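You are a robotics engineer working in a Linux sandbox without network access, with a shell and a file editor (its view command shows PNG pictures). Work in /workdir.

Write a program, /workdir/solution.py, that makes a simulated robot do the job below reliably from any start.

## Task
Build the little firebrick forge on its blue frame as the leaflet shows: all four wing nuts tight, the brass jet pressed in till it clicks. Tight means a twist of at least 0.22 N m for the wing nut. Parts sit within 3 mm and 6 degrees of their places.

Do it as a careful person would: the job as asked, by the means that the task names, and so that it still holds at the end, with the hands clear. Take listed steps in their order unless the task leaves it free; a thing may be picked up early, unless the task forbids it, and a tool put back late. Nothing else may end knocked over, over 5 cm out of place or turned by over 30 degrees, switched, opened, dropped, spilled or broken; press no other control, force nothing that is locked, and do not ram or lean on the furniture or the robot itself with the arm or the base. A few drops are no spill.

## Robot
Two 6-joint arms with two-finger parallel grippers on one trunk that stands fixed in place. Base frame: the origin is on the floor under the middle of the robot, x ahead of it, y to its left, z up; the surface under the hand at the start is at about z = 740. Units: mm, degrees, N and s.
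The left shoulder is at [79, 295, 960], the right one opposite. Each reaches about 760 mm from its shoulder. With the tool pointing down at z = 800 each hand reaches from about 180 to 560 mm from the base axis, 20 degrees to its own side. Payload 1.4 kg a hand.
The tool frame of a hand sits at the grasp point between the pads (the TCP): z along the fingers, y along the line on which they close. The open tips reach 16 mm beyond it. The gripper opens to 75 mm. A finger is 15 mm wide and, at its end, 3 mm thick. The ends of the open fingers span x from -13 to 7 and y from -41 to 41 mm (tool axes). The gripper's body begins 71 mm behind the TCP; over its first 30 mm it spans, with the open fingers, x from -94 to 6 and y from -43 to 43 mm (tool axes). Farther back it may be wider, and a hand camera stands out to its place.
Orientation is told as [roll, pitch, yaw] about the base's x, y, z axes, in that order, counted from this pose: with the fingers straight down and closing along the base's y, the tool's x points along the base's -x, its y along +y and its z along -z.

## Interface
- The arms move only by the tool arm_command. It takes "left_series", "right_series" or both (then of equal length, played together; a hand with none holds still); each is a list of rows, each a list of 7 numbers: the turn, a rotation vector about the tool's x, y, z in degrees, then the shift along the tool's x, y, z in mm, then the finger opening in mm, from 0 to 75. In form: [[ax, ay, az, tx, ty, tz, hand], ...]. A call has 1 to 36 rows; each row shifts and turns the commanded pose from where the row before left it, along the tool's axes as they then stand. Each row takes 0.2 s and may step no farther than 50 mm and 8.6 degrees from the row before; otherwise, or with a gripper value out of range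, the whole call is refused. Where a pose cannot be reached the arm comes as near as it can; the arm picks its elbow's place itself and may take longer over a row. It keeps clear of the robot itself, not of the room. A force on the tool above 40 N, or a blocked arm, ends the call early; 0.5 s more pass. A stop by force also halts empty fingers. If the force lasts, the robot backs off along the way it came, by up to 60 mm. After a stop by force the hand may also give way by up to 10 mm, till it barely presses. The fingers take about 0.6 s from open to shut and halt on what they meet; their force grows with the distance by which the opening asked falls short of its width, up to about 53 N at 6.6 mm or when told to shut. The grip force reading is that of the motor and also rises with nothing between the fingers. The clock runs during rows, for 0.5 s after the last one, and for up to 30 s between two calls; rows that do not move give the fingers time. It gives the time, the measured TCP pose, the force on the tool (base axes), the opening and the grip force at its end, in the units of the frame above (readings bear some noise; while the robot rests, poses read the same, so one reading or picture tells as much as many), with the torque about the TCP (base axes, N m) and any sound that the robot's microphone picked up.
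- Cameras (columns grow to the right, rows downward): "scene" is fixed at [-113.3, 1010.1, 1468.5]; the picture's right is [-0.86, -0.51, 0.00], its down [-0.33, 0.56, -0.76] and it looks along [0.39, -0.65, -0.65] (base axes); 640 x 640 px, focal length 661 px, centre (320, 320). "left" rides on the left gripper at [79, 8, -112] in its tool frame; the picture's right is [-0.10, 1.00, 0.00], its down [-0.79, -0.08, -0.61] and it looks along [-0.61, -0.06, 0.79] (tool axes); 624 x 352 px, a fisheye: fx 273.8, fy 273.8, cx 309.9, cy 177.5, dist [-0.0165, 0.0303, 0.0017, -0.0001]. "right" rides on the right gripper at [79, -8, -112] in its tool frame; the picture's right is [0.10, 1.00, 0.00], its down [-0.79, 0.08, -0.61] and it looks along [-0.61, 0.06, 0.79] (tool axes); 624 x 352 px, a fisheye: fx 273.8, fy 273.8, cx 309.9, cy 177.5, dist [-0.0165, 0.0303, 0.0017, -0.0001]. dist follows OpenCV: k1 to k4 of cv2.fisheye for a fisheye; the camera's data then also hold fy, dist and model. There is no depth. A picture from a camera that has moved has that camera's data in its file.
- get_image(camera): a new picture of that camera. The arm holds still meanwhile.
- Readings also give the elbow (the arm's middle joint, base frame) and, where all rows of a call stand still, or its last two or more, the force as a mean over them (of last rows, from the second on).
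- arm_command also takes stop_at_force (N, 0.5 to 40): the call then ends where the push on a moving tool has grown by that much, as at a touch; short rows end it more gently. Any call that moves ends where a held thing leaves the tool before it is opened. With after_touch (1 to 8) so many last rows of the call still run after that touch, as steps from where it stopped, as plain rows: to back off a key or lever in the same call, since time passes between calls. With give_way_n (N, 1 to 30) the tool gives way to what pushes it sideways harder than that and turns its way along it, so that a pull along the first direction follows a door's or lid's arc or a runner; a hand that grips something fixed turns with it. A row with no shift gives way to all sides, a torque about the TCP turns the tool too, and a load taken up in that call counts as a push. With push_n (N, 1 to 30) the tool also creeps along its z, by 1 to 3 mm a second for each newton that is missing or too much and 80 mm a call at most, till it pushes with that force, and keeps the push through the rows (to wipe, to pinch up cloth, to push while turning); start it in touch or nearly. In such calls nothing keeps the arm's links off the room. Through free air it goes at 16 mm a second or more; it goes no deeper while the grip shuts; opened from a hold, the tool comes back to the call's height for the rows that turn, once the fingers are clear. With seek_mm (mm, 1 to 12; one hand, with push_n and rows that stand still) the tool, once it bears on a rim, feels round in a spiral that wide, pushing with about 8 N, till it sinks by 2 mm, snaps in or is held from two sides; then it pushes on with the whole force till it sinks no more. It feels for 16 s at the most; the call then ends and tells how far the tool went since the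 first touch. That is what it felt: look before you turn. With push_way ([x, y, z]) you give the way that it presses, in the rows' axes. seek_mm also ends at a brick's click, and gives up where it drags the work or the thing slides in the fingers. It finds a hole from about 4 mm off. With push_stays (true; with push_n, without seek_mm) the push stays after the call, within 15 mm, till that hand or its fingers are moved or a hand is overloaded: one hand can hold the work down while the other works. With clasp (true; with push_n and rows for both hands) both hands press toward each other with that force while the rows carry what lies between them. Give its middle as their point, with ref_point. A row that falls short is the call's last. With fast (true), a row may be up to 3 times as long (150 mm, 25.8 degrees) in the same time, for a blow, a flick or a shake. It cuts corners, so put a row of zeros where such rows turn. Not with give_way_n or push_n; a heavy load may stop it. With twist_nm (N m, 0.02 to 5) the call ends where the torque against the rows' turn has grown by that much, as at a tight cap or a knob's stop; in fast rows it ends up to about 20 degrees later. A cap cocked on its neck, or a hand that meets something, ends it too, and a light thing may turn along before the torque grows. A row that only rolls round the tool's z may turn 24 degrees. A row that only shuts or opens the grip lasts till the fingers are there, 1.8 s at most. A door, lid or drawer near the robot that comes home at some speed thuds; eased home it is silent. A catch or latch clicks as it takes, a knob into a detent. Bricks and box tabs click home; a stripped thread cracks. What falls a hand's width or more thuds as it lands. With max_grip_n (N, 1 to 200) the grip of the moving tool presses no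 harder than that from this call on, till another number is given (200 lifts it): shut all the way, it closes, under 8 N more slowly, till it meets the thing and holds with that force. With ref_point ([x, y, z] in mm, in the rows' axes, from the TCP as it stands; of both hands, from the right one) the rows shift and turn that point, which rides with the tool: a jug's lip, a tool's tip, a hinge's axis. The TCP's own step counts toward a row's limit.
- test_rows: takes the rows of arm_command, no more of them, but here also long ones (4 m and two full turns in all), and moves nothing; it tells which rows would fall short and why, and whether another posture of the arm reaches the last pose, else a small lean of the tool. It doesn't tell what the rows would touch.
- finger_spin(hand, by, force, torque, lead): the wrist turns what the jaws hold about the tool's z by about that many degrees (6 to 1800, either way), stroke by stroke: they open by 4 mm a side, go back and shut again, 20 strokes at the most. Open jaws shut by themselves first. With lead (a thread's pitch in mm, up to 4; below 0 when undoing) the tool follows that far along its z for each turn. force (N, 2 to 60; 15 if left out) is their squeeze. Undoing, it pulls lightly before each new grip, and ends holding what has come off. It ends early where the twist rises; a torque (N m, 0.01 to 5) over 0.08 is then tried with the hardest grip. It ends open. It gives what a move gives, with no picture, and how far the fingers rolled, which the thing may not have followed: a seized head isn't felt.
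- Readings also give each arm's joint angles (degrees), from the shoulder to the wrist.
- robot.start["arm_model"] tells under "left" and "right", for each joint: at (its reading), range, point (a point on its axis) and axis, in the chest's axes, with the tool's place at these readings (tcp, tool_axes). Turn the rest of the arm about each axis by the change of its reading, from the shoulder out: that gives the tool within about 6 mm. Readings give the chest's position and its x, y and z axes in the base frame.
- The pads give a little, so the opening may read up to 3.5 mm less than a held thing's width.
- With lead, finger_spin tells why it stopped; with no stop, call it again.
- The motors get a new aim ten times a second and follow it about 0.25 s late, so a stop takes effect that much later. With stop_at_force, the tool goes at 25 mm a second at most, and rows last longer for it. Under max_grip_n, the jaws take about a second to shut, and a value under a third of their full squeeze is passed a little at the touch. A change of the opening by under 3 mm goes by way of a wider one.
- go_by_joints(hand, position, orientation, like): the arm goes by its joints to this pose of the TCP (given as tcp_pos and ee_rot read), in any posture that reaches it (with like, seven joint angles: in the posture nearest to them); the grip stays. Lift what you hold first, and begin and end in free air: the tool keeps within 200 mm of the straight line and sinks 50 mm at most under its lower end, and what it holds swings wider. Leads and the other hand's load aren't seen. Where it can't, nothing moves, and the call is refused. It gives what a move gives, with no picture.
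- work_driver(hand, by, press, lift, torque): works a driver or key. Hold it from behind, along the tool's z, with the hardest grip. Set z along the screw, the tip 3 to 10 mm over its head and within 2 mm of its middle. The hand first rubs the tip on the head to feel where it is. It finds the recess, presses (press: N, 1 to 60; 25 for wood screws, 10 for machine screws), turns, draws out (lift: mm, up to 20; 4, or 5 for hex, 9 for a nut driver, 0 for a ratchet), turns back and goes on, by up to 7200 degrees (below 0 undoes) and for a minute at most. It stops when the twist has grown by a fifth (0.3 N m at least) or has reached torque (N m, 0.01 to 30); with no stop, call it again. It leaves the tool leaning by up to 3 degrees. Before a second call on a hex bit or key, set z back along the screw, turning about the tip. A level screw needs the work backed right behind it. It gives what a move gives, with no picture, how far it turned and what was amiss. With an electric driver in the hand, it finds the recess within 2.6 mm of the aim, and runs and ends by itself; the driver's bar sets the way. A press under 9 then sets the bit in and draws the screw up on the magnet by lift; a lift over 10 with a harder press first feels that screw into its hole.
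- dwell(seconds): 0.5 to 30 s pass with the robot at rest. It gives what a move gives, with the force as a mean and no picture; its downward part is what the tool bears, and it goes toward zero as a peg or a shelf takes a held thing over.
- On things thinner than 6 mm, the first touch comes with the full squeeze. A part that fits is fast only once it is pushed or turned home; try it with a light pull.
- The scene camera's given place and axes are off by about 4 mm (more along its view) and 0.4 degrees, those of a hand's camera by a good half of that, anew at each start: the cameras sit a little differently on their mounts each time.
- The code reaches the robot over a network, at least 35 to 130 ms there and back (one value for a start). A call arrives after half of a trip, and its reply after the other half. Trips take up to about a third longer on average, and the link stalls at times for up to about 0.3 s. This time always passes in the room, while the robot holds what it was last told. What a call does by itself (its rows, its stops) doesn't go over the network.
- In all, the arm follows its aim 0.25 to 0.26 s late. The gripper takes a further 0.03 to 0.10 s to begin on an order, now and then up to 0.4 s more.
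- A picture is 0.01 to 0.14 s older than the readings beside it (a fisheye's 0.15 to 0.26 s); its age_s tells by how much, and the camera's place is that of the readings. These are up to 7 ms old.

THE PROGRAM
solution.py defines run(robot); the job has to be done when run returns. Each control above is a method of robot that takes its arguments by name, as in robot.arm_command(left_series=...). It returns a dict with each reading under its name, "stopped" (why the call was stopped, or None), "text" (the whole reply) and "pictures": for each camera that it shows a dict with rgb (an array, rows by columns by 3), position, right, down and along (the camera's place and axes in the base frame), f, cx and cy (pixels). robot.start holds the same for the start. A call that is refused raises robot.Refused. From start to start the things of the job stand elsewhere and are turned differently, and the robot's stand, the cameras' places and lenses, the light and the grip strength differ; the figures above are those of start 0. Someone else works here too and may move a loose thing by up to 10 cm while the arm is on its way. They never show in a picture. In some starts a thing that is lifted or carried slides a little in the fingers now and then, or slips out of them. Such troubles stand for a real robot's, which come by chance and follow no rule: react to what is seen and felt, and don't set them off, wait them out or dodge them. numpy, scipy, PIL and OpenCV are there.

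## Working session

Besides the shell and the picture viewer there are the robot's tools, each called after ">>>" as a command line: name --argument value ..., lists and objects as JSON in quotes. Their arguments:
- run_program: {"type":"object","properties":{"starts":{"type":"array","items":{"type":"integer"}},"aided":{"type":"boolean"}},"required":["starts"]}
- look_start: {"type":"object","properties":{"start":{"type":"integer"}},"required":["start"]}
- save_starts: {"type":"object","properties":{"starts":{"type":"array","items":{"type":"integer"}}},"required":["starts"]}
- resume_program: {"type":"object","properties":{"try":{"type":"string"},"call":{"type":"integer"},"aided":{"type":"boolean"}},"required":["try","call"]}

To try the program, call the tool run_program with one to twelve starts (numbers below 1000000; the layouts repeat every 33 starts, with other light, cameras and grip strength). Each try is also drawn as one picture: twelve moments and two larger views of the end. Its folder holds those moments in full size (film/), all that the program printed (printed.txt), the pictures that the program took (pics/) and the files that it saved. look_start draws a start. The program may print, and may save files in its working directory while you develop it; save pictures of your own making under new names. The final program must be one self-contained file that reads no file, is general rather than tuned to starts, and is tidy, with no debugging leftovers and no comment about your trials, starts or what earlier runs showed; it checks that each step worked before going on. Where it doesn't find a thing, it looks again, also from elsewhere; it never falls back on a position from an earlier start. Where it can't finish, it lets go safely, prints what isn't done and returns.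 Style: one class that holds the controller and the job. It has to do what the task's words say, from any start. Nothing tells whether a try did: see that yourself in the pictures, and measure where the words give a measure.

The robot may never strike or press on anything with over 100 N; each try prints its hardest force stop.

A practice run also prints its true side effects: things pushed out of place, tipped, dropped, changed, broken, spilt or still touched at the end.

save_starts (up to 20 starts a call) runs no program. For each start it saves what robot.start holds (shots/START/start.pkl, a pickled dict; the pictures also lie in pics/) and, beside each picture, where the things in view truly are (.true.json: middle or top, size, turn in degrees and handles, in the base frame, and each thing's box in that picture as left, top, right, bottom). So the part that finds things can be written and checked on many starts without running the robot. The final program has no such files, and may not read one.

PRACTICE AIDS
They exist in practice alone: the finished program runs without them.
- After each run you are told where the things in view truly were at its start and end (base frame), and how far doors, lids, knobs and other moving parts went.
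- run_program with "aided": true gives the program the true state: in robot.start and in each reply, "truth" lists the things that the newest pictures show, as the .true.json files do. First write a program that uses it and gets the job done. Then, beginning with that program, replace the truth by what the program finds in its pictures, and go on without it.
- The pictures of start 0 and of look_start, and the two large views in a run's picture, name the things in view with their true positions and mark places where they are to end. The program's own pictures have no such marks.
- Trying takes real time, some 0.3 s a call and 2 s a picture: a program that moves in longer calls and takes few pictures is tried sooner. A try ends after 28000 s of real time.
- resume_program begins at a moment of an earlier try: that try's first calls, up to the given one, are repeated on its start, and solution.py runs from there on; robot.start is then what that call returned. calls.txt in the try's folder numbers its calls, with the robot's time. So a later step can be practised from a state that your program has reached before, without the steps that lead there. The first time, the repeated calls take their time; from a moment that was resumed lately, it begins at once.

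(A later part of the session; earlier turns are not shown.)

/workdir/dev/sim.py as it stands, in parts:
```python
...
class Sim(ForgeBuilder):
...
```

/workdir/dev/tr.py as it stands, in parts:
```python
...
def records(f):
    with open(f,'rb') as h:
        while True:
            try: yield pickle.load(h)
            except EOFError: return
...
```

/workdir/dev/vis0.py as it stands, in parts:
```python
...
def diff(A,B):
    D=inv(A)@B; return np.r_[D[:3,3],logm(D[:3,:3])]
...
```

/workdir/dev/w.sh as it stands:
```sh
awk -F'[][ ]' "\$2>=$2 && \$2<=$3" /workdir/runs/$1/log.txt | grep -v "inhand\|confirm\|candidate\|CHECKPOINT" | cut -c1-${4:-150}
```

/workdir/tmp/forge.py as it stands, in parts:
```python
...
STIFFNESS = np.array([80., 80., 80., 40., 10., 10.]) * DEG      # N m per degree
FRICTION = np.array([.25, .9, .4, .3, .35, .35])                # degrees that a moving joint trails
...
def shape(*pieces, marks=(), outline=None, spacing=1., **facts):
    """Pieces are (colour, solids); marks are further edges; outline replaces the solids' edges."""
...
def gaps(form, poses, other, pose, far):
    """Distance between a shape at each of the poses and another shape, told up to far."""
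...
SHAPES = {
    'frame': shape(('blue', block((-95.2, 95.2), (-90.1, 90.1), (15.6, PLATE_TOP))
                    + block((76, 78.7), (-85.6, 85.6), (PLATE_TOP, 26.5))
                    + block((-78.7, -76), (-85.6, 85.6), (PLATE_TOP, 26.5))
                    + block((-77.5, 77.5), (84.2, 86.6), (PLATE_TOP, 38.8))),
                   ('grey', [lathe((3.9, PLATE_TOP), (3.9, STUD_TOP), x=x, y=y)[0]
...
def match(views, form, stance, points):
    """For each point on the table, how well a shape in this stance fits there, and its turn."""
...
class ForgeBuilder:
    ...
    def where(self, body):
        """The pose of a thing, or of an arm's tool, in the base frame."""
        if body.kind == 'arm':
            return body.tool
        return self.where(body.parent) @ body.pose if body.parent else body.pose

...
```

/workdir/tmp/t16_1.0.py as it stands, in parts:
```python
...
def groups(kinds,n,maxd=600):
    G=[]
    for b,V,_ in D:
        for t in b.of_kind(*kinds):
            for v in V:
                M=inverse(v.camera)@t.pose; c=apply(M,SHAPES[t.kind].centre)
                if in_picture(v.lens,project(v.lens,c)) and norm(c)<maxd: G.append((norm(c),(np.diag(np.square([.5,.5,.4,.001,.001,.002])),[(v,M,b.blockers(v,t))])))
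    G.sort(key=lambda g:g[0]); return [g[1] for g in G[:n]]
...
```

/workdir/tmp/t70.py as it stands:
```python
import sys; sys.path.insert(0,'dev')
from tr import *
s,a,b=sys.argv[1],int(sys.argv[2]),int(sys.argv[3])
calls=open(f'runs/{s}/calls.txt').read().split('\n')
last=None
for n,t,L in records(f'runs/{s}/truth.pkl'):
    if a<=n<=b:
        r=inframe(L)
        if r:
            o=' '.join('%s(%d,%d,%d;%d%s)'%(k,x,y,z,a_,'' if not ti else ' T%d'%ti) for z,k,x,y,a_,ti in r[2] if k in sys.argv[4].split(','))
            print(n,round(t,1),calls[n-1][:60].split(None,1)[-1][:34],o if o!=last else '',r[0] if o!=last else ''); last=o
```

```bash
cd /workdir; sh dev/w.sh 049_start165 150 180 130 | grep -v "settle\| see\|peck" | sed 's/  */ /g'; cp runs/049_start165/ck_1137.pkl tmp/fail_0.pkl; F=2 C=2 python dev/map.py '[0]'; cp tmp/m.png tmp/m1.png; python dev/ov.py 049_start165 .65 3 104 120 178; python - <<'E'
import cv2,numpy as np
a=cv2.imread('/workdir/tmp/m1.png'); b=cv2.imread('/workdir/tmp/m.png'); w=max(a.shape[1],b.shape[1])
cv2.imwrite('/workdir/tmp/m.png',np.vstack([np.pad(x,((0,0),(0,w-x.shape[1]),(0,0))) for x in (a,b)]))
E
python - <<'E'
import sys; sys.path.insert(0,'/workdir/dev')
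from tr import *
last=None
for n,t,L in records('/workdir/runs/049_start165/truth.pkl'):
    for x in L:
        if 'bell' in x['name'] and x['centre']!=last: last=x['centre']; print(n,last,x.get('tilt'))
E
```

```text
[155 245] released 62.70
[156 245] PUT flat [-0.7 -2.8 -0.5] [-0.2 -0.6 -0.3] 0.91
[156 245] DONE flat [ -1.2 -14.2 -0.1]
[156 245] FETCH flat 19.14 [33, 30]
[156 245] PICK flat left [281.4 340.1 780. ] tilt 10 [-12.7 -0. 23.5] [ 8.9 13.1 142.6 16.7 -0.6 -12. ]
[160 255] grip 54.60
[162 257] BRING [323.1 14.9 760.1] [-46.5 35.3 101.2 38.4 -4.8 -40.4]
[175 276] released 59.40
[176 276] PUT flat [ 0.2 -0.8 -0.8] [ 0.2 -0.7 -0. ] 0.90
[176 276] PUSH flat 1 24.61 left 10.98 tilt 28 [-43.1 27.8 116.5 17.1 -18.4 -40.4]
1 [275.0, -69.0, 765.0] 0
166 [285.0, -70.0, 769.0] 21
167 [286.0, -70.0, 769.0] 22
168 [290.0, -85.0, 761.0] 75
169 [286.0, -81.0, 760.0] 76Traceback (most recent call last):
  File "/workdir/dev/ov.py", line 25, in <module>
    R=[show(sys.argv[1],abs(int(n)),int(sys.argv[2]),int(n)<0) for n in sys.argv[4:]]
                                    ~~~^^^^^^^^^^^^^
ValueError: invalid literal for int() with base 10: '.65'
```

View /workdir/tmp/m.png

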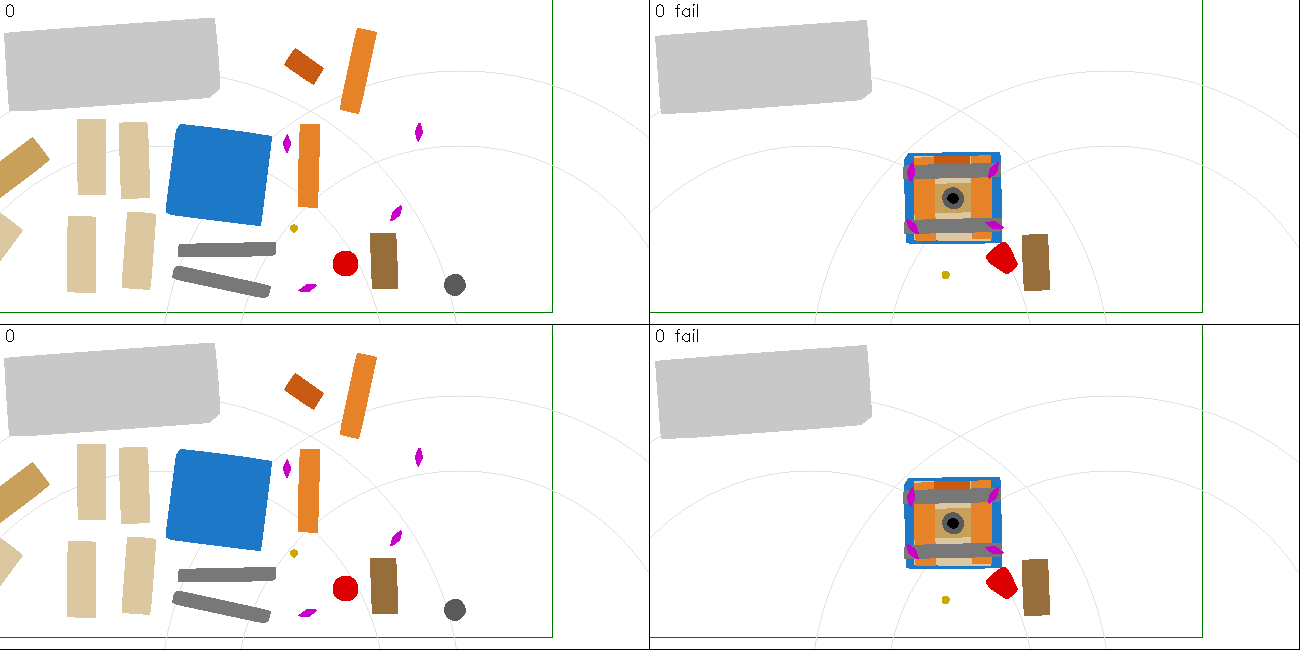

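```bash
cd /workdir; python - <<'E'
import sys; sys.path.insert(0,'/workdir/dev')
from sim import *
import re
for n in range(33):
    f=sorted(glob.glob(f'/workdir/runs/04[345]_start{n+66}/log.txt'))[-1]
    w=[re.sub(' +',' ',l.split('confirm')[1].strip()) for l in open(f) if 'confirm' in l and 'frame' not in l and 'leaflet' not in l and float(l.split()[-1])<.68]
    b=Sim(n); T=[t for t in b.things]
    ov=[(a.kind,c.kind,round(float(gaps(SHAPES[a.kind],b.where(a)[None],SHAPES[c.kind],b.where(c),6.)[0]),1)) for i,a in enumerate(T) for c in T[:i] if {a.kind,c.kind}!={'pipe','rest'}]
    print(n,w,[o for o in ov if o[2]<5])
E
grep -h "jet" runs/049_start170/log.txt | sed 's/  */ /g' | cut -c1-120 | head -24
```

```text
0 [] []
1 [] []
2 [] []
3 [] []
4 ['pipe [667. 647.] 0.11'] []
5 ['jet [202. 134.] 0.58'] [('jet', 'bar', 1.5)]
6 [] []
7 ['nut [667. -67.] 0.64'] []
8 [] []
9 [] [('jet', 'rest', 4.9)]
10 [] [('jet', 'rest', 2.1)]
11 ['long [ 703. -364.] 0.12'] []
12 [] []
13 [] []
14 [] []
15 [] []
16 [] [('jet', 'rest', 3.5)]
17 [] []
18 [] [('jet', 'rest', 0.1)]
19 [] []
20 [] []
21 [] []
22 [] []
23 [] []
24 [] []
25 [] []
26 [] []
27 [] []
28 [] []
29 [] []
30 [] []
31 [] []
32 [] []
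[21 21] candidate jet [202. 131.] 0.00 0.26
[21 21] confirm jet [202. 131.] 0.47
[29 61] SEARCH jet [202. 131. 740.]
[31 67] SEARCH jet [202. 131. 740.]
[34 76] candidate jet [201. 124.] 0.00 0.53
[34 76] candidate jet [203.6 125.5] 340.00 0.44
[34 76] candidate jet [203.6 128.5] 340.00 0.35
[34 76] confirm jet [201. 124.] 0.52
[34 76] confirm jet [203.6 125.5] 0.40
[34 76] confirm jet [202.8 142.3] 0.08
[34 76] confirm jet [190.5 153.6] 0.05
[34 76] confirm jet [173.7 152.8] 0.06
[34 76] confirm jet [162.4 140.5] 0.34
[34 76] confirm jet [163.2 123.7] 0.07
[34 76] confirm jet [175.5 112.4] 0.06
[34 76] confirm jet [192.3 113.2] 0.06
[34 76] confirm jet [203.6 128.5] 0.36
[34 76] confirm jet [202.8 145.3] 0.07
[34 76] confirm jet [190.5 156.6] 0.06
[34 76] confirm jet [173.7 155.8] 0.06
[34 76] confirm jet [162.4 143.5] 0.34
[34 76] confirm jet [163.2 126.7] 0.28
[34 76] confirm jet [175.5 115.4] 0.20
[34 76] confirm jet [192.3 116.2] 0.06
```

```bash
cd /workdir; python - <<'E'
import re,glob,numpy as np
A=[];y=[]
for d in glob.glob('runs/049_*'):
    calls=open(d+'/calls.txt').read().split('\n'); pics=np.cumsum(['get_image' in c for c in calls])
    P=[]
    for l in open(d+'/log.txt'):
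        m=re.match(r'\[(\d+) (\d+)\] CHECKPOINT.* (\d\d):(\d\d):(\d\d) (\d+)',l)
        if m:
            n,t,h,mi,s,c=map(int,m.groups()); w=h*3600+mi*60+s
            if n>0: P.append((pics[n-1],n-pics[n-1],t,w))
    P=np.array(P); t0=P[0,3]
    P=P[P[:,3]<t0+3600]
    D=np.diff(P,axis=0); A+=list(D[:,:3]); y+=list(D[:,3])
    print(d[-3:],pics[-1],len(calls),end='; ')
print(); print(np.linalg.lstsq(np.array(A,float),np.array(y,float),rcond=None)[0])
E
ps aux --sort=-%cpu | head -4 | cut -c1-150; grep -n "def hidden" -A22 src/*.py | cut -d- -f3-
```

```text
142 327 1210; 158 559 1784; 166 286 1090; 139 368 1263; 141 283 1041; 162 310 1175; 148 322 1336; 163 425 1027; 151 324 1164; 165 298 1188; 160 407 1379; 170 367 1010; 
[-0.84114476  0.37384816  1.56124688]
USER       PID %CPU %MEM    VSZ   RSS TTY      STAT START   TIME COMMAND
root      8071  0.4  0.0      0     0 ?        I    Dec23   1:43 [kdamond.0]
root         1  0.4  0.3  68060 15056 ?        S<Ll Dec23   3:23 /process_api --firecracker-init --addr 0.0.0.0:2024 --max-ws-buffer-size 32768 --bloc
src/b_shapes.py:123:def hidden(points, bodies):
    """Which points lie behind any of the bodies (shape, pose, growth), seen from the origin."""
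    out = np.zeros(len(points), bool)
    counts = [len(form.solids) for form, _, _ in bodies]
    poses = np.repeat([T for _, T, _ in bodies], counts, 0)
    grow = np.repeat([g for _, _, g in bodies], counts)
    solids, middles, radii = (np.concatenate([getattr(form, name) for form, _, _ in bodies])
                              for name in ('solids', 'middles', 'radii'))
    middles = apply(poses, middles[:, None])[:, 0]
    along = (unit(points) @ middles.T).clip(0, None)
    ray, k = np.nonzero(((middles ** 2).sum(1) - along ** 2 < (radii + 2 * np.abs(grow)) ** 2)
                        & (along - radii < norm(points)[:, None]))
    back = inverse(poses)[k]
    ends = apply(back, points[ray, None])[:, 0]
    out[ray[pierces(solids[k], back[:, :3, 3], ends, grow[k])]] = True
    return out


def contours(form, eye):
    """The edges of a shape, with the outlines of its round solids as seen from the eye."""
    found = [form.edges]
    for (is_round, z0, z1, x, y, r0, *_, r1), colour in zip(form.solids, form.colours):
        if not is_round:
```

```bash
cd /workdir; sh dev/w.sh 049_start139 860 905 100 | grep -v "  see\|settle\|peck" | sed 's/  */ /g' | tail -22; python tmp/t70.py 049_start139 860 1080 bar,flat | awk 'NF>6' | python -c "
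import sys,re
last=None
for l in sys.stdin:
    w=l.split(); o=sorted(x for x in w if re.match(r'bar|flat.*,1\d\d;',x))
    if o!=last: print(w[0],*o)
    last=o
" | head -20
```

```text
[860 1484] excess [-0.3 0.9 -1.4 0.9 -0.1 0.7]
[861 1484] then [-0.2 0.6 -0.6 0.4 -0.1 0.6]
[863 1494] stroke 0 24 13.80 [-0.1 0.4 -0.4 0. -0.3 -0.6] 0.11 [ 2. -1.5 1.8]
[867 1506] stop stopped in row 11 (right hand): the torque grew by the amount asked; the commanded p
[868 1507] stroke 0 9 14.00 [ 0. 0. -0. -0. 0.1 0. ] -0.00 [2.4 1.3 0.4]
[869 1508] tighten 10 13.50 [ 0. -0.7 0.3 -0.9 -0.4 -2.1] 0.38 0.26
[870 1509] tighten 11 13.50 [ 0.1 -0.6 0.2 -0.9 -0.6 -2.2] 0.39 0.29
[871 1511] tighten 12 13.50 [-0. -0.6 0.5 -1.1 -0.6 -2.4] 0.43 0.34
[872 1512] tighten 13 13.50 [-0. -0.5 0.6 -1.2 -0.7 -2.6] 0.46 0.40
[873 1514] tighten 14 13.50 [ 0.2 -0.4 0.4 -1.1 -1. -3. ] 0.53 0.37
[876 1516] nut [ 82. -55.5 149.7] 0.72
[879 1525] stroke 13 23 12.70 [-0. 0.8 -0.5 0. -0.4 0.6] -0.11 [-1.7 1.8 0.4]
[882 1527] nut [ 82.7 -55.4 151.1] 0.73
[884 1532] DONE nut [ 0.7 -0.4 -6.4]
[884 1532] FETCH nut -inf [12, 8]
[884 1532] PARK nut [ 380. -370.] 7.54 0.01 -> 0.00
[884 1532] PICK nut right [ 303. -323.5 760.1] tilt 30 [1.9 0.7 5.6] [-11.6 13. 153.3 -2.6 23.
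[894 1547] grip 13.80
[896 1549] BRING [ 380. -370. 740.] [-14.3 21.8 142.2 -10.7 12. 23.7]
[904 1559] released 29.70
[905 1559] FETCH nut 14.81 [12, 8]
[905 1559] PICK nut right [ 372.7 -369.7 760.1] tilt 30 [ 2. -0. 5.6] [-10.9 21.1 143.2 -13.1 
860 bar(-1,55,146;0) bar(0,-54,146;0) flat(-1,56,125;-2) flat(0,-55,125;-2)
863 bar(-1,55,146;0) bar(0,-54,147;0) flat(-1,56,125;-2) flat(0,-55,126;-2)
867 bar(-1,55,146;0) bar(0,-54,147;0 flat(-1,56,125;-2) flat(0,-55,126;-2
879 bar(-1,55,146;0) bar(0,-55,147;0 flat(-1,56,125;-2) flat(0,-55,126;-2)
880 bar(-1,55,146;0) bar(0,-55,147;0) flat(-1,56,125;-2) flat(0,-55,126;-2)
1019 bar(-1,55,146;0) bar(0,-55,146;0) flat(-1,56,125;-2) flat(0,-55,126;-2)
1022 bar(-1,55,146;0) bar(0,-55,147;0) flat(-1,56,125;-2) flat(0,-55,126;-2)
1026 bar(-1,55,146;0) bar(1,-55,146;0) flat(-1,56,125;-2) flat(1,-55,125;-2)
1027 bar(-1,55,146;0) bar(1,-55,146;0) flat(-1,56,125;-2) flat(1,-55,126;-2)
1031 bar(-1,55,146;0) bar(2,-55,146;0) flat(-1,56,125;-2) flat(1,-55,125;-2)
1032 bar(-1,55,146;0) bar(2,-55,146;0) flat(-1,56,125;-2) flat(1,-55,126;-2)
1036 bar(-1,55,146;0) bar(2,-55,146;0) flat(-1,56,125;-2) flat(1,-55,125;-2)
1039 bar(-1,55,146;0) bar(2,-55,146;0) flat(-1,56,125;-2) flat(1,-55,126;-2)
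1041 bar(-1,55,146;0) bar(2,-55,146;0) flat(-1,56,125;-2) flat(1,-55,125;-2)
1043 bar(-1,55,146;0) bar(2,-55,146;0) flat(-1,56,125;-2) flat(1,-55,126;-2)
1045 bar(-1,55,146;0) bar(2,-55,147;0) flat(-1,56,125;-2) flat(1,-55,126;-2)
1046 bar(-1,55,146;0) bar(2,-55,146;0) flat(-1,56,125;-2) flat(1,-55,125;-2)
1047 bar(-1,55,146;0) bar(2,-55,146;0) flat(-1,56,125;-2) flat(1,-55,126;-2)
1050 bar(-1,55,146;0) bar(2,-55,146;0) flat(-1,56,125;-2) flat(1,-55,125;-2)
1051 bar(-1,55,146;0) bar(2,-55,146;0) flat(-1,56,125;-2) flat(1,-55,126;-2)
```

```bash
cd /workdir; sh dev/w.sh 049_start148 690 745 110 | grep "stroke\|TURN" | sed 's/  */ /g' | head -8;  sh dev/w.sh 049_start158 570 660 110 | grep "stroke\|TURN" | sed 's/  */ /g' | head -12; grep -h "stroke" runs/049_*/log.txt | python -c "
import sys,re,numpy as np
R=[]
for l in sys.stdin:
    w=re.findall(r'-?[\d.]+',l.split('stroke')[1]); R.append([float(x) for x in w])
R=np.array(R); full=R[(R[:,0]==0)&(R[:,1]>=16)]
print(len(full),np.percentile(full[:,-1],[1,5,25,50,75,95,99]),np.percentile(np.hypot(full[:,-2],full[:,-3]),[50,90,99]))
print(np.histogram(R[:,2],[0,9,11,12,13,14,15,16,17,18,20,40])[0])"
```

```text
[692 1050] stroke 15 18 13.60 [ 0.2 0.7 -0.6 0.5 -0.5 -0.6] 0.11 [ 1.1 -0.5 1.5]
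[697 1063] stroke 0 18 15.00 [ 0.3 0.4 -0.3 0.2 -0.1 -0.3] 0.05 [-1. -0.8 2.8]
[708 1079] stroke 18 18 14.50 [-0. -0.6 0.4 -0.3 0.1 0.1] -0.02 [ 0.8 -0.7 2.7]
[712 1091] stroke 0 18 15.00 [ 0.2 0.1 0.3 -0.3 -0.3 -0.3] 0.05 [ 0.5 -0.8 1.8]
[716 1105] stroke 0 18 15.00 [ 0.3 0.1 0. 0.1 0.1 -0.5] 0.09 [-1.6 -0.9 3.8]
[720 1117] stroke 0 18 14.70 [ 0.2 0.4 -0.1 -0. -0.6 -0.3] 0.05 [ 0.5 -0.6 1.8]
[729 1132] stroke 15 18 13.80 [ 0.1 0.4 -0.4 0.3 -0.3 -0.6] 0.11 [ 1.2 -0.6 2.9]
[733 1144] stroke 0 18 15.00 [ 0.2 0.4 -0.2 0.1 -0.3 -0.5] 0.09 [-0.1 -0.8 2.4]
[578 801] TURN right 25.50 19 tilt 30 [23.5 50. 49.9 74.6 28.9 79. ] [ 34.8 44.9 59.1 65. -27.9 -62.5]
[585 815] stroke 7 18 14.30 [ 0.2 0.5 -0.2 0. -0.9 -0.3] 0.06 [2.6 0.2 0.7]
[590 828] stroke 0 18 14.80 [ 0.3 0.2 -0. 0.2 -0.3 -0.2] 0.03 [-0.1 0.1 3.3]
[601 844] stroke 18 18 14.60 [-0. -0.4 0.5 -0.4 0.1 0.2] -0.04 [ 0.5 -0.1 1.1]
[606 858] stroke 0 18 15.10 [ 0.3 0.6 -0.6 0.7 -0.6 -0.5] 0.09 [0.4 0.2 2.3]
[617 874] stroke 18 18 14.60 [ 0. -0.4 0.2 -0.1 0.1 0.1] -0.02 [ 0.6 -0.1 2.3]
[622 887] stroke 0 18 14.80 [ 0.3 0.5 0. 0.1 -0.5 -0.5] 0.10 [-1.1 0. 0.9]
[631 903] stroke 14 18 13.80 [ 0.1 0.4 -0.3 0.2 -0.6 -0.1] 0.02 [2.5 0.3 1.4]
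[636 917] stroke 0 18 14.80 [ 0.3 0.8 -0.7 0.8 -0.4 -0.4] 0.08 [-1. 0.1 2. ]
[645 933] stroke 14 18 13.80 [ 0.2 0.3 -0. -0. -0.9 -0.4] 0.08 [2.6 0. 1.4]
[649 946] stroke 0 18 14.80 [ 0.3 0.6 -0.5 0.7 -0.4 -0.5] 0.10 [-0.4 0.1 2.1]
[658 962] stroke 14 18 13.80 [ 0.1 0.4 -0.1 0. -0.8 -0.4] 0.08 [3.4 0.5 1. ]
473 [-3.088 -0.24   1.5    2.1    2.6    3.3    3.6  ] [1.1        2.30694342 4.06629096]
[  9   0   0  67 202 354  35   0   0   0   0]
```

```bash
cd /workdir; sh dev/w.sh 049_start158 590 606 130 | sed 's/  */ /g'; sed -n 590,606p runs/049_start158/calls.txt | cut -c1-60; python dev/ov.py 049_start158 1 2 592 597
```

```text
[590 828] stroke 0 18 14.80 [ 0.3 0.2 -0. 0.2 -0.3 -0.2] 0.03 [-0.1 0.1 3.3]
[592 829] see frame 68 0.66 0.91
[592 829] nut [ 82. 55. 157.5] 0.72
[595 835] stop stopped in row 2 (right hand): the held thing left the tool; the commanded pose is now the measured one
[598 837] see frame 208 0.59 0.53 ~ flat! 144 0.69 0.28 ~
[598 837] nut [ 81.9 55.3 156.9] 0.71
[601 844] stroke 18 18 14.60 [-0. -0.4 0.5 -0.4 0.1 0.2] -0.04 [ 0.5 -0.1 1.1]
[603 845] see frame 65 0.54 0.93
[603 845] nut [ 82. 54.9 156.9] 0.75
[606 858] stroke 0 18 15.10 [ 0.3 0.6 -0.6 0.7 -0.6 -0.5] 0.09 [0.4 0.2 2.3]
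590 828.2 s arm_command
591 829.2 s arm_command
592 829.3 s get_image
593 832.2 s arm_command
594 834.0 s arm_command
595 835.0 s arm_command
596 835.8 s go_by_joints
597 836.8 s arm_command
598 836.9 s get_image
599 839.9 s arm_command
600 843.0 s arm_command
601 844.0 s arm_command
602 845.0 s arm_command
603 845.1 s get_image
604 848.2 s arm_command
605 851.4 s arm_command
606 858.0 s arm_command
```

```bash
cd /workdir; cat dev/harness.py; cat dev/ed.py; grep -n "STIFFNESS\b.*=\|^FRICTION" src/a_geom.py
```

```text
# ================= development harness
import pickle, time, traceback, sys
np.set_printoptions(precision=1, suppress=True, linewidth=200)
class Wrap:
    def __init__(s, robot, n=0):
        s.r, s.n, s.start, s.Refused, s.t = robot, n, robot.start, robot.Refused, 0
        s.log = open('log.txt', 'w'); s.truth = {}; s.limit = time.time() + 3600
    def __getattr__(s, name):
        def call(**kw):
            s.n += 1
            r = getattr(s.r, name)(**kw)
            s.t = r.get('time', s.t)
            if r.get('truth'):
                s.truth = r['truth']
                with open('truth.pkl', 'ab') as f: pickle.dump((s.n, s.t, s.truth), f)
            if time.time() > s.limit: raise SystemError('wall clock')
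            extra = {k: v for k, v in r.items() if not k.startswith(('left_', 'right_', 'left joints', 'right joints', 'chest', 'time', 'text', 'truth', 'pictures', 'taken', 'stopped', 'age'))}
            if extra: print(f'[{s.n} {s.t:.0f}]', name, extra, file=s.log, flush=True)
            return r
        return call
class Pk(pickle.Pickler):
    def persistent_id(s, o):
        if o is Record: return 'R'
        for k, f in enumerate(FORMS):
            if o is f: return k
class Un(pickle.Unpickler):
    def persistent_load(s, k): return Record if k == 'R' else FORMS[k]
FORMS = [PALM, CAMERA_ARM, *FINGERS.values(), *ARM_LINKS]
KIND = {'forge frame':'frame','flat firebrick':'flat','bored firebrick':'bored','long firebrick':'long','short firebrick':'short','clamp bar':'bar','burner nozzle':'nozzle','burner pipe':'pipe','air bell':'bell','wing nut':'nut','burner rest':'rest'}
class Dev(ForgeBuilder):
    def trace(s, *w):
        print(f'[{s.robot.n} {s.robot.t:.0f}]', *['%.2f' % x if isinstance(x, float) else x for x in w], file=s.robot.log, flush=True)
    def checkpoint(s, name):
        s.trace('CHECKPOINT', name, time.strftime('%H:%M:%S'), '%.0f' % time.process_time())
        d = {k: v for k, v in s.__dict__.items() if k != 'robot'}
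        if name != 'survey': d['views'] = []
        Pk(open(f'ck_{s.robot.n}.pkl', 'wb')).dump(d)
    def play(s, orders, **k):
        r = ForgeBuilder.play(s, orders, **k)
        with open('moves.pkl', 'ab') as f:
            for a in orders: pickle.dump((s.robot.n, a.hand, a.q, a.lag, s.load_torques(a, a.q), s.reply[a.hand + '_ft_force'], s.reply[a.hand + '_torque'], a.opening, a.held and a.held.kind, a.base, a.tool), f)
        return r
    def find_fallen(s, kind, views, spot, enough):
        Pk(open(f'ff_{s.robot.n}.pkl', 'wb')).dump(({k: v for k, v in s.__dict__.items() if k not in ('robot', 'views')}, kind, views, spot))
        return ForgeBuilder.find_fallen(s, kind, views, spot, enough)
    def look(s, arm):
        v = ForgeBuilder.look(s, arm); v.n = s.robot.n
        return v
    def sight_all(s, view, *a, **k):
        r = ForgeBuilder.sight_all(s, view, *a, **k)
        s.place_view(view)
        with open('seen.pkl', 'ab') as f:
            pickle.dump((view.n, view.arm.hand, view.camera, view.arm.tool, view.arm.opening, [(t.kind, s.where(t)) for t in s.things], view.arm.q, view.arm.lag, view.arm.errors), f)
        return r
def begin(robot, resume=None):
    if resume:
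        import glob
        n = resume[1]; b = Dev.__new__(Dev); b.__dict__ = Un(open(f'/workdir/runs/{resume[0]}/ck_{n}.pkl', 'rb')).load(); b.robot = Wrap(robot, n)
        return b
    return Dev(Wrap(robot))
# tiny editing helper
def rep(f, a, b, n=1):
    f = '/workdir/src/' + f if '/' not in f else f
    s = open(f).read()
    assert s.count(a) == n, (f, s.count(a), a[:70])
    open(f, 'w').write(s.replace(a, b))
def between(f, a, z, b):
    f = '/workdir/src/' + f if '/' not in f else f
    s = open(f).read()
    assert s.count(a) == 1, (f, s.count(a), a[:70])
    i = s.index(a); j = s.index(z, i + 1) if z else len(s)
    open(f, 'w').write(s[:i] + b + s[j:])
118:STIFFNESS = np.array([80., 80., 80., 40., 10., 10.]) * DEG      # N m per degree
119:FRICTION = np.array([.25, .9, .4, .3, .35, .35])                # degrees that a moving joint trails
```

```bash
cd /workdir; python - <<'E'
import sys; sys.path.insert(0,'/workdir/dev')
from tr import *
import re,collections
D=collections.defaultdict(list)
for d in glob.glob('runs/04[79]_*'):
    M={ (r[0],r[1]):r for r in records(d+'/moves.pkl')}
    L=open(d+'/log.txt').read().split('\n')
    for i,l in enumerate(L):
        if 'CHECKPOINT held' in l:
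            n=int(l[1:].split()[0])
            rs=[M[k] for k in M if n-3<=k[0]<n and M[k][8]]
            if rs:
                r=rs[-1]; q,lag,load=r[2:5]; D[r[8]].append((load/STIFFNESS,lag))
for k,v in D.items():
    a=np.array([x[0] for x in v]); b=np.array([x[1] for x in v]); w=1/FRICTION**2
    f=-(a*b*w).sum()/(a*a*w).sum()
    print(k,len(v),SHAPES[k].weight,'-> %.2f'%(f*SHAPES[k].weight),'J4 only %.2f'%(-(a*b)[:,3].sum()/(a*a)[:,3].sum()*SHAPES[k].weight),(a+b).mean(0).round(2),(a+b).std(0).round(2))
for a,b in D['nozzle']: print(a.round(1)[1:5],(a+b).round(1)[1:5],end=';')
E
```

```text
flat 95 1.6 -> 1.25 J4 only 6.42 [-0.01  0.57 -0.   -0.19 -0.02 -0.08] [0.22 0.5  0.51 0.39 0.28 0.29]
long 35 2.1 -> 2.47 J4 only 9.14 [ 0.11  0.6  -0.04 -0.4  -0.12 -0.08] [0.2  0.42 0.51 0.29 0.3  0.3 ]
short 20 0.9 -> 1.37 J4 only 4.96 [ 0.1   0.31 -0.03 -0.17 -0.04 -0.01] [0.15 0.66 0.73 0.53 0.3  0.2 ]
bored 16 1.5 -> 1.32 J4 only 6.68 [-0.13  0.64  0.   -0.15  0.02 -0.01] [0.16 0.34 0.47 0.38 0.22 0.19]
bar 32 3.6 -> 4.51 J4 only 11.06 [-0.    0.5  -0.29 -0.34  0.08  0.19] [0.25 0.67 0.78 0.54 0.37 0.24]
nut 65 0.15 -> 0.54 J4 only 1.12 [ 0.13  0.06 -0.07 -0.07 -0.01  0.01] [0.17 0.66 0.57 0.44 0.31 0.34]
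nozzle 22 1.0 -> 3.37 J4 only 7.60 [ 0.02  0.26  0.02 -1.04 -0.   -0.02] [0.19 0.56 0.53 0.59 0.39 0.3 ]
pipe 15 1.0 -> 1.97 J4 only 2.78 [ 0.21  0.61 -0.46 -0.12  0.01 -0.01] [0.2  0.46 0.89 0.64 0.34 0.31]
bell 14 0.5 -> 3.20 J4 only 5.73 [ 0.   -0.05 -0.54 -0.65  0.1   0.09] [0.27 0.76 0.76 0.46 0.43 0.29]
jet 14 0.3 -> 0.97 J4 only 1.38 [ 0.06  0.25 -0.27 -0.06  0.15  0.06] [0.23 0.68 0.69 0.57 0.3  0.23]
[ 0.3  0.2  0.1 -0. ] [-0.2 -0.2 -0.8  0.3];[0.3 0.2 0.1 0. ] [-1.   0.6 -1.  -0.2];[0.3 0.3 0.3 0.1] [ 0.5 -0.8 -2.  -0.5];[0.3 0.3 0.3 0.1] [ 0.6  0.3 -1.8  0.1];[0.3 0.3 0.2 0.1] [ 0.4 -0.4 -1.4 -0.3];[0.3 0.3 0.2 0.1] [ 0.7  0.1 -1.  -0.4];[ 0.3  0.3  0.3 -0.1] [ 0.5 -0.5 -1.9  0.2];[ 0.3  0.3  0.3 -0.1] [ 0.3  0.1 -1.4  0.4];[0.3 0.3 0.2 0.1] [ 0.6 -0.8 -1.4  0.2];[ 0.3  0.2  0.1 -0. ] [-0.7  0.5 -0.8 -0.9];[ 0.3  0.3  0.2 -0.1] [-0.4  0.4 -0.9 -0. ];[0.3 0.2 0.1 0. ] [ 0.7 -0.3 -0.2 -0.3];[ 0.3  0.3  0.2 -0.1] [-1.1  0.1 -1.2 -0.3];[ 0.3  0.2  0.1 -0. ] [ 0.7 -0.1 -0.5  0.7];[ 0.3  0.2  0.1 -0.1] [ 0.5  0.4 -0.8 -0.1];[0.3 0.2 0.1 0. ] [ 0.5  0.2 -1.2 -0.4];[ 0.3  0.2  0.1 -0. ] [ 0.7  0.  -0.7  0.1];[0.3 0.2 0.  0. ] [ 0.7 -0.2 -0.2  0.2];[ 0.3  0.2  0.1 -0. ] [ 0.5 -1.   0.1 -0.4];[ 0.3  0.2  0.1 -0. ] [ 0.7 -0.4 -0.7  0.2];[0.3 0.3 0.2 0.1] [ 0.3  1.1 -2.2  0.4];[ 0.3  0.2  0.1 -0. ] [ 0.1  1.  -1.2  0.7];
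```

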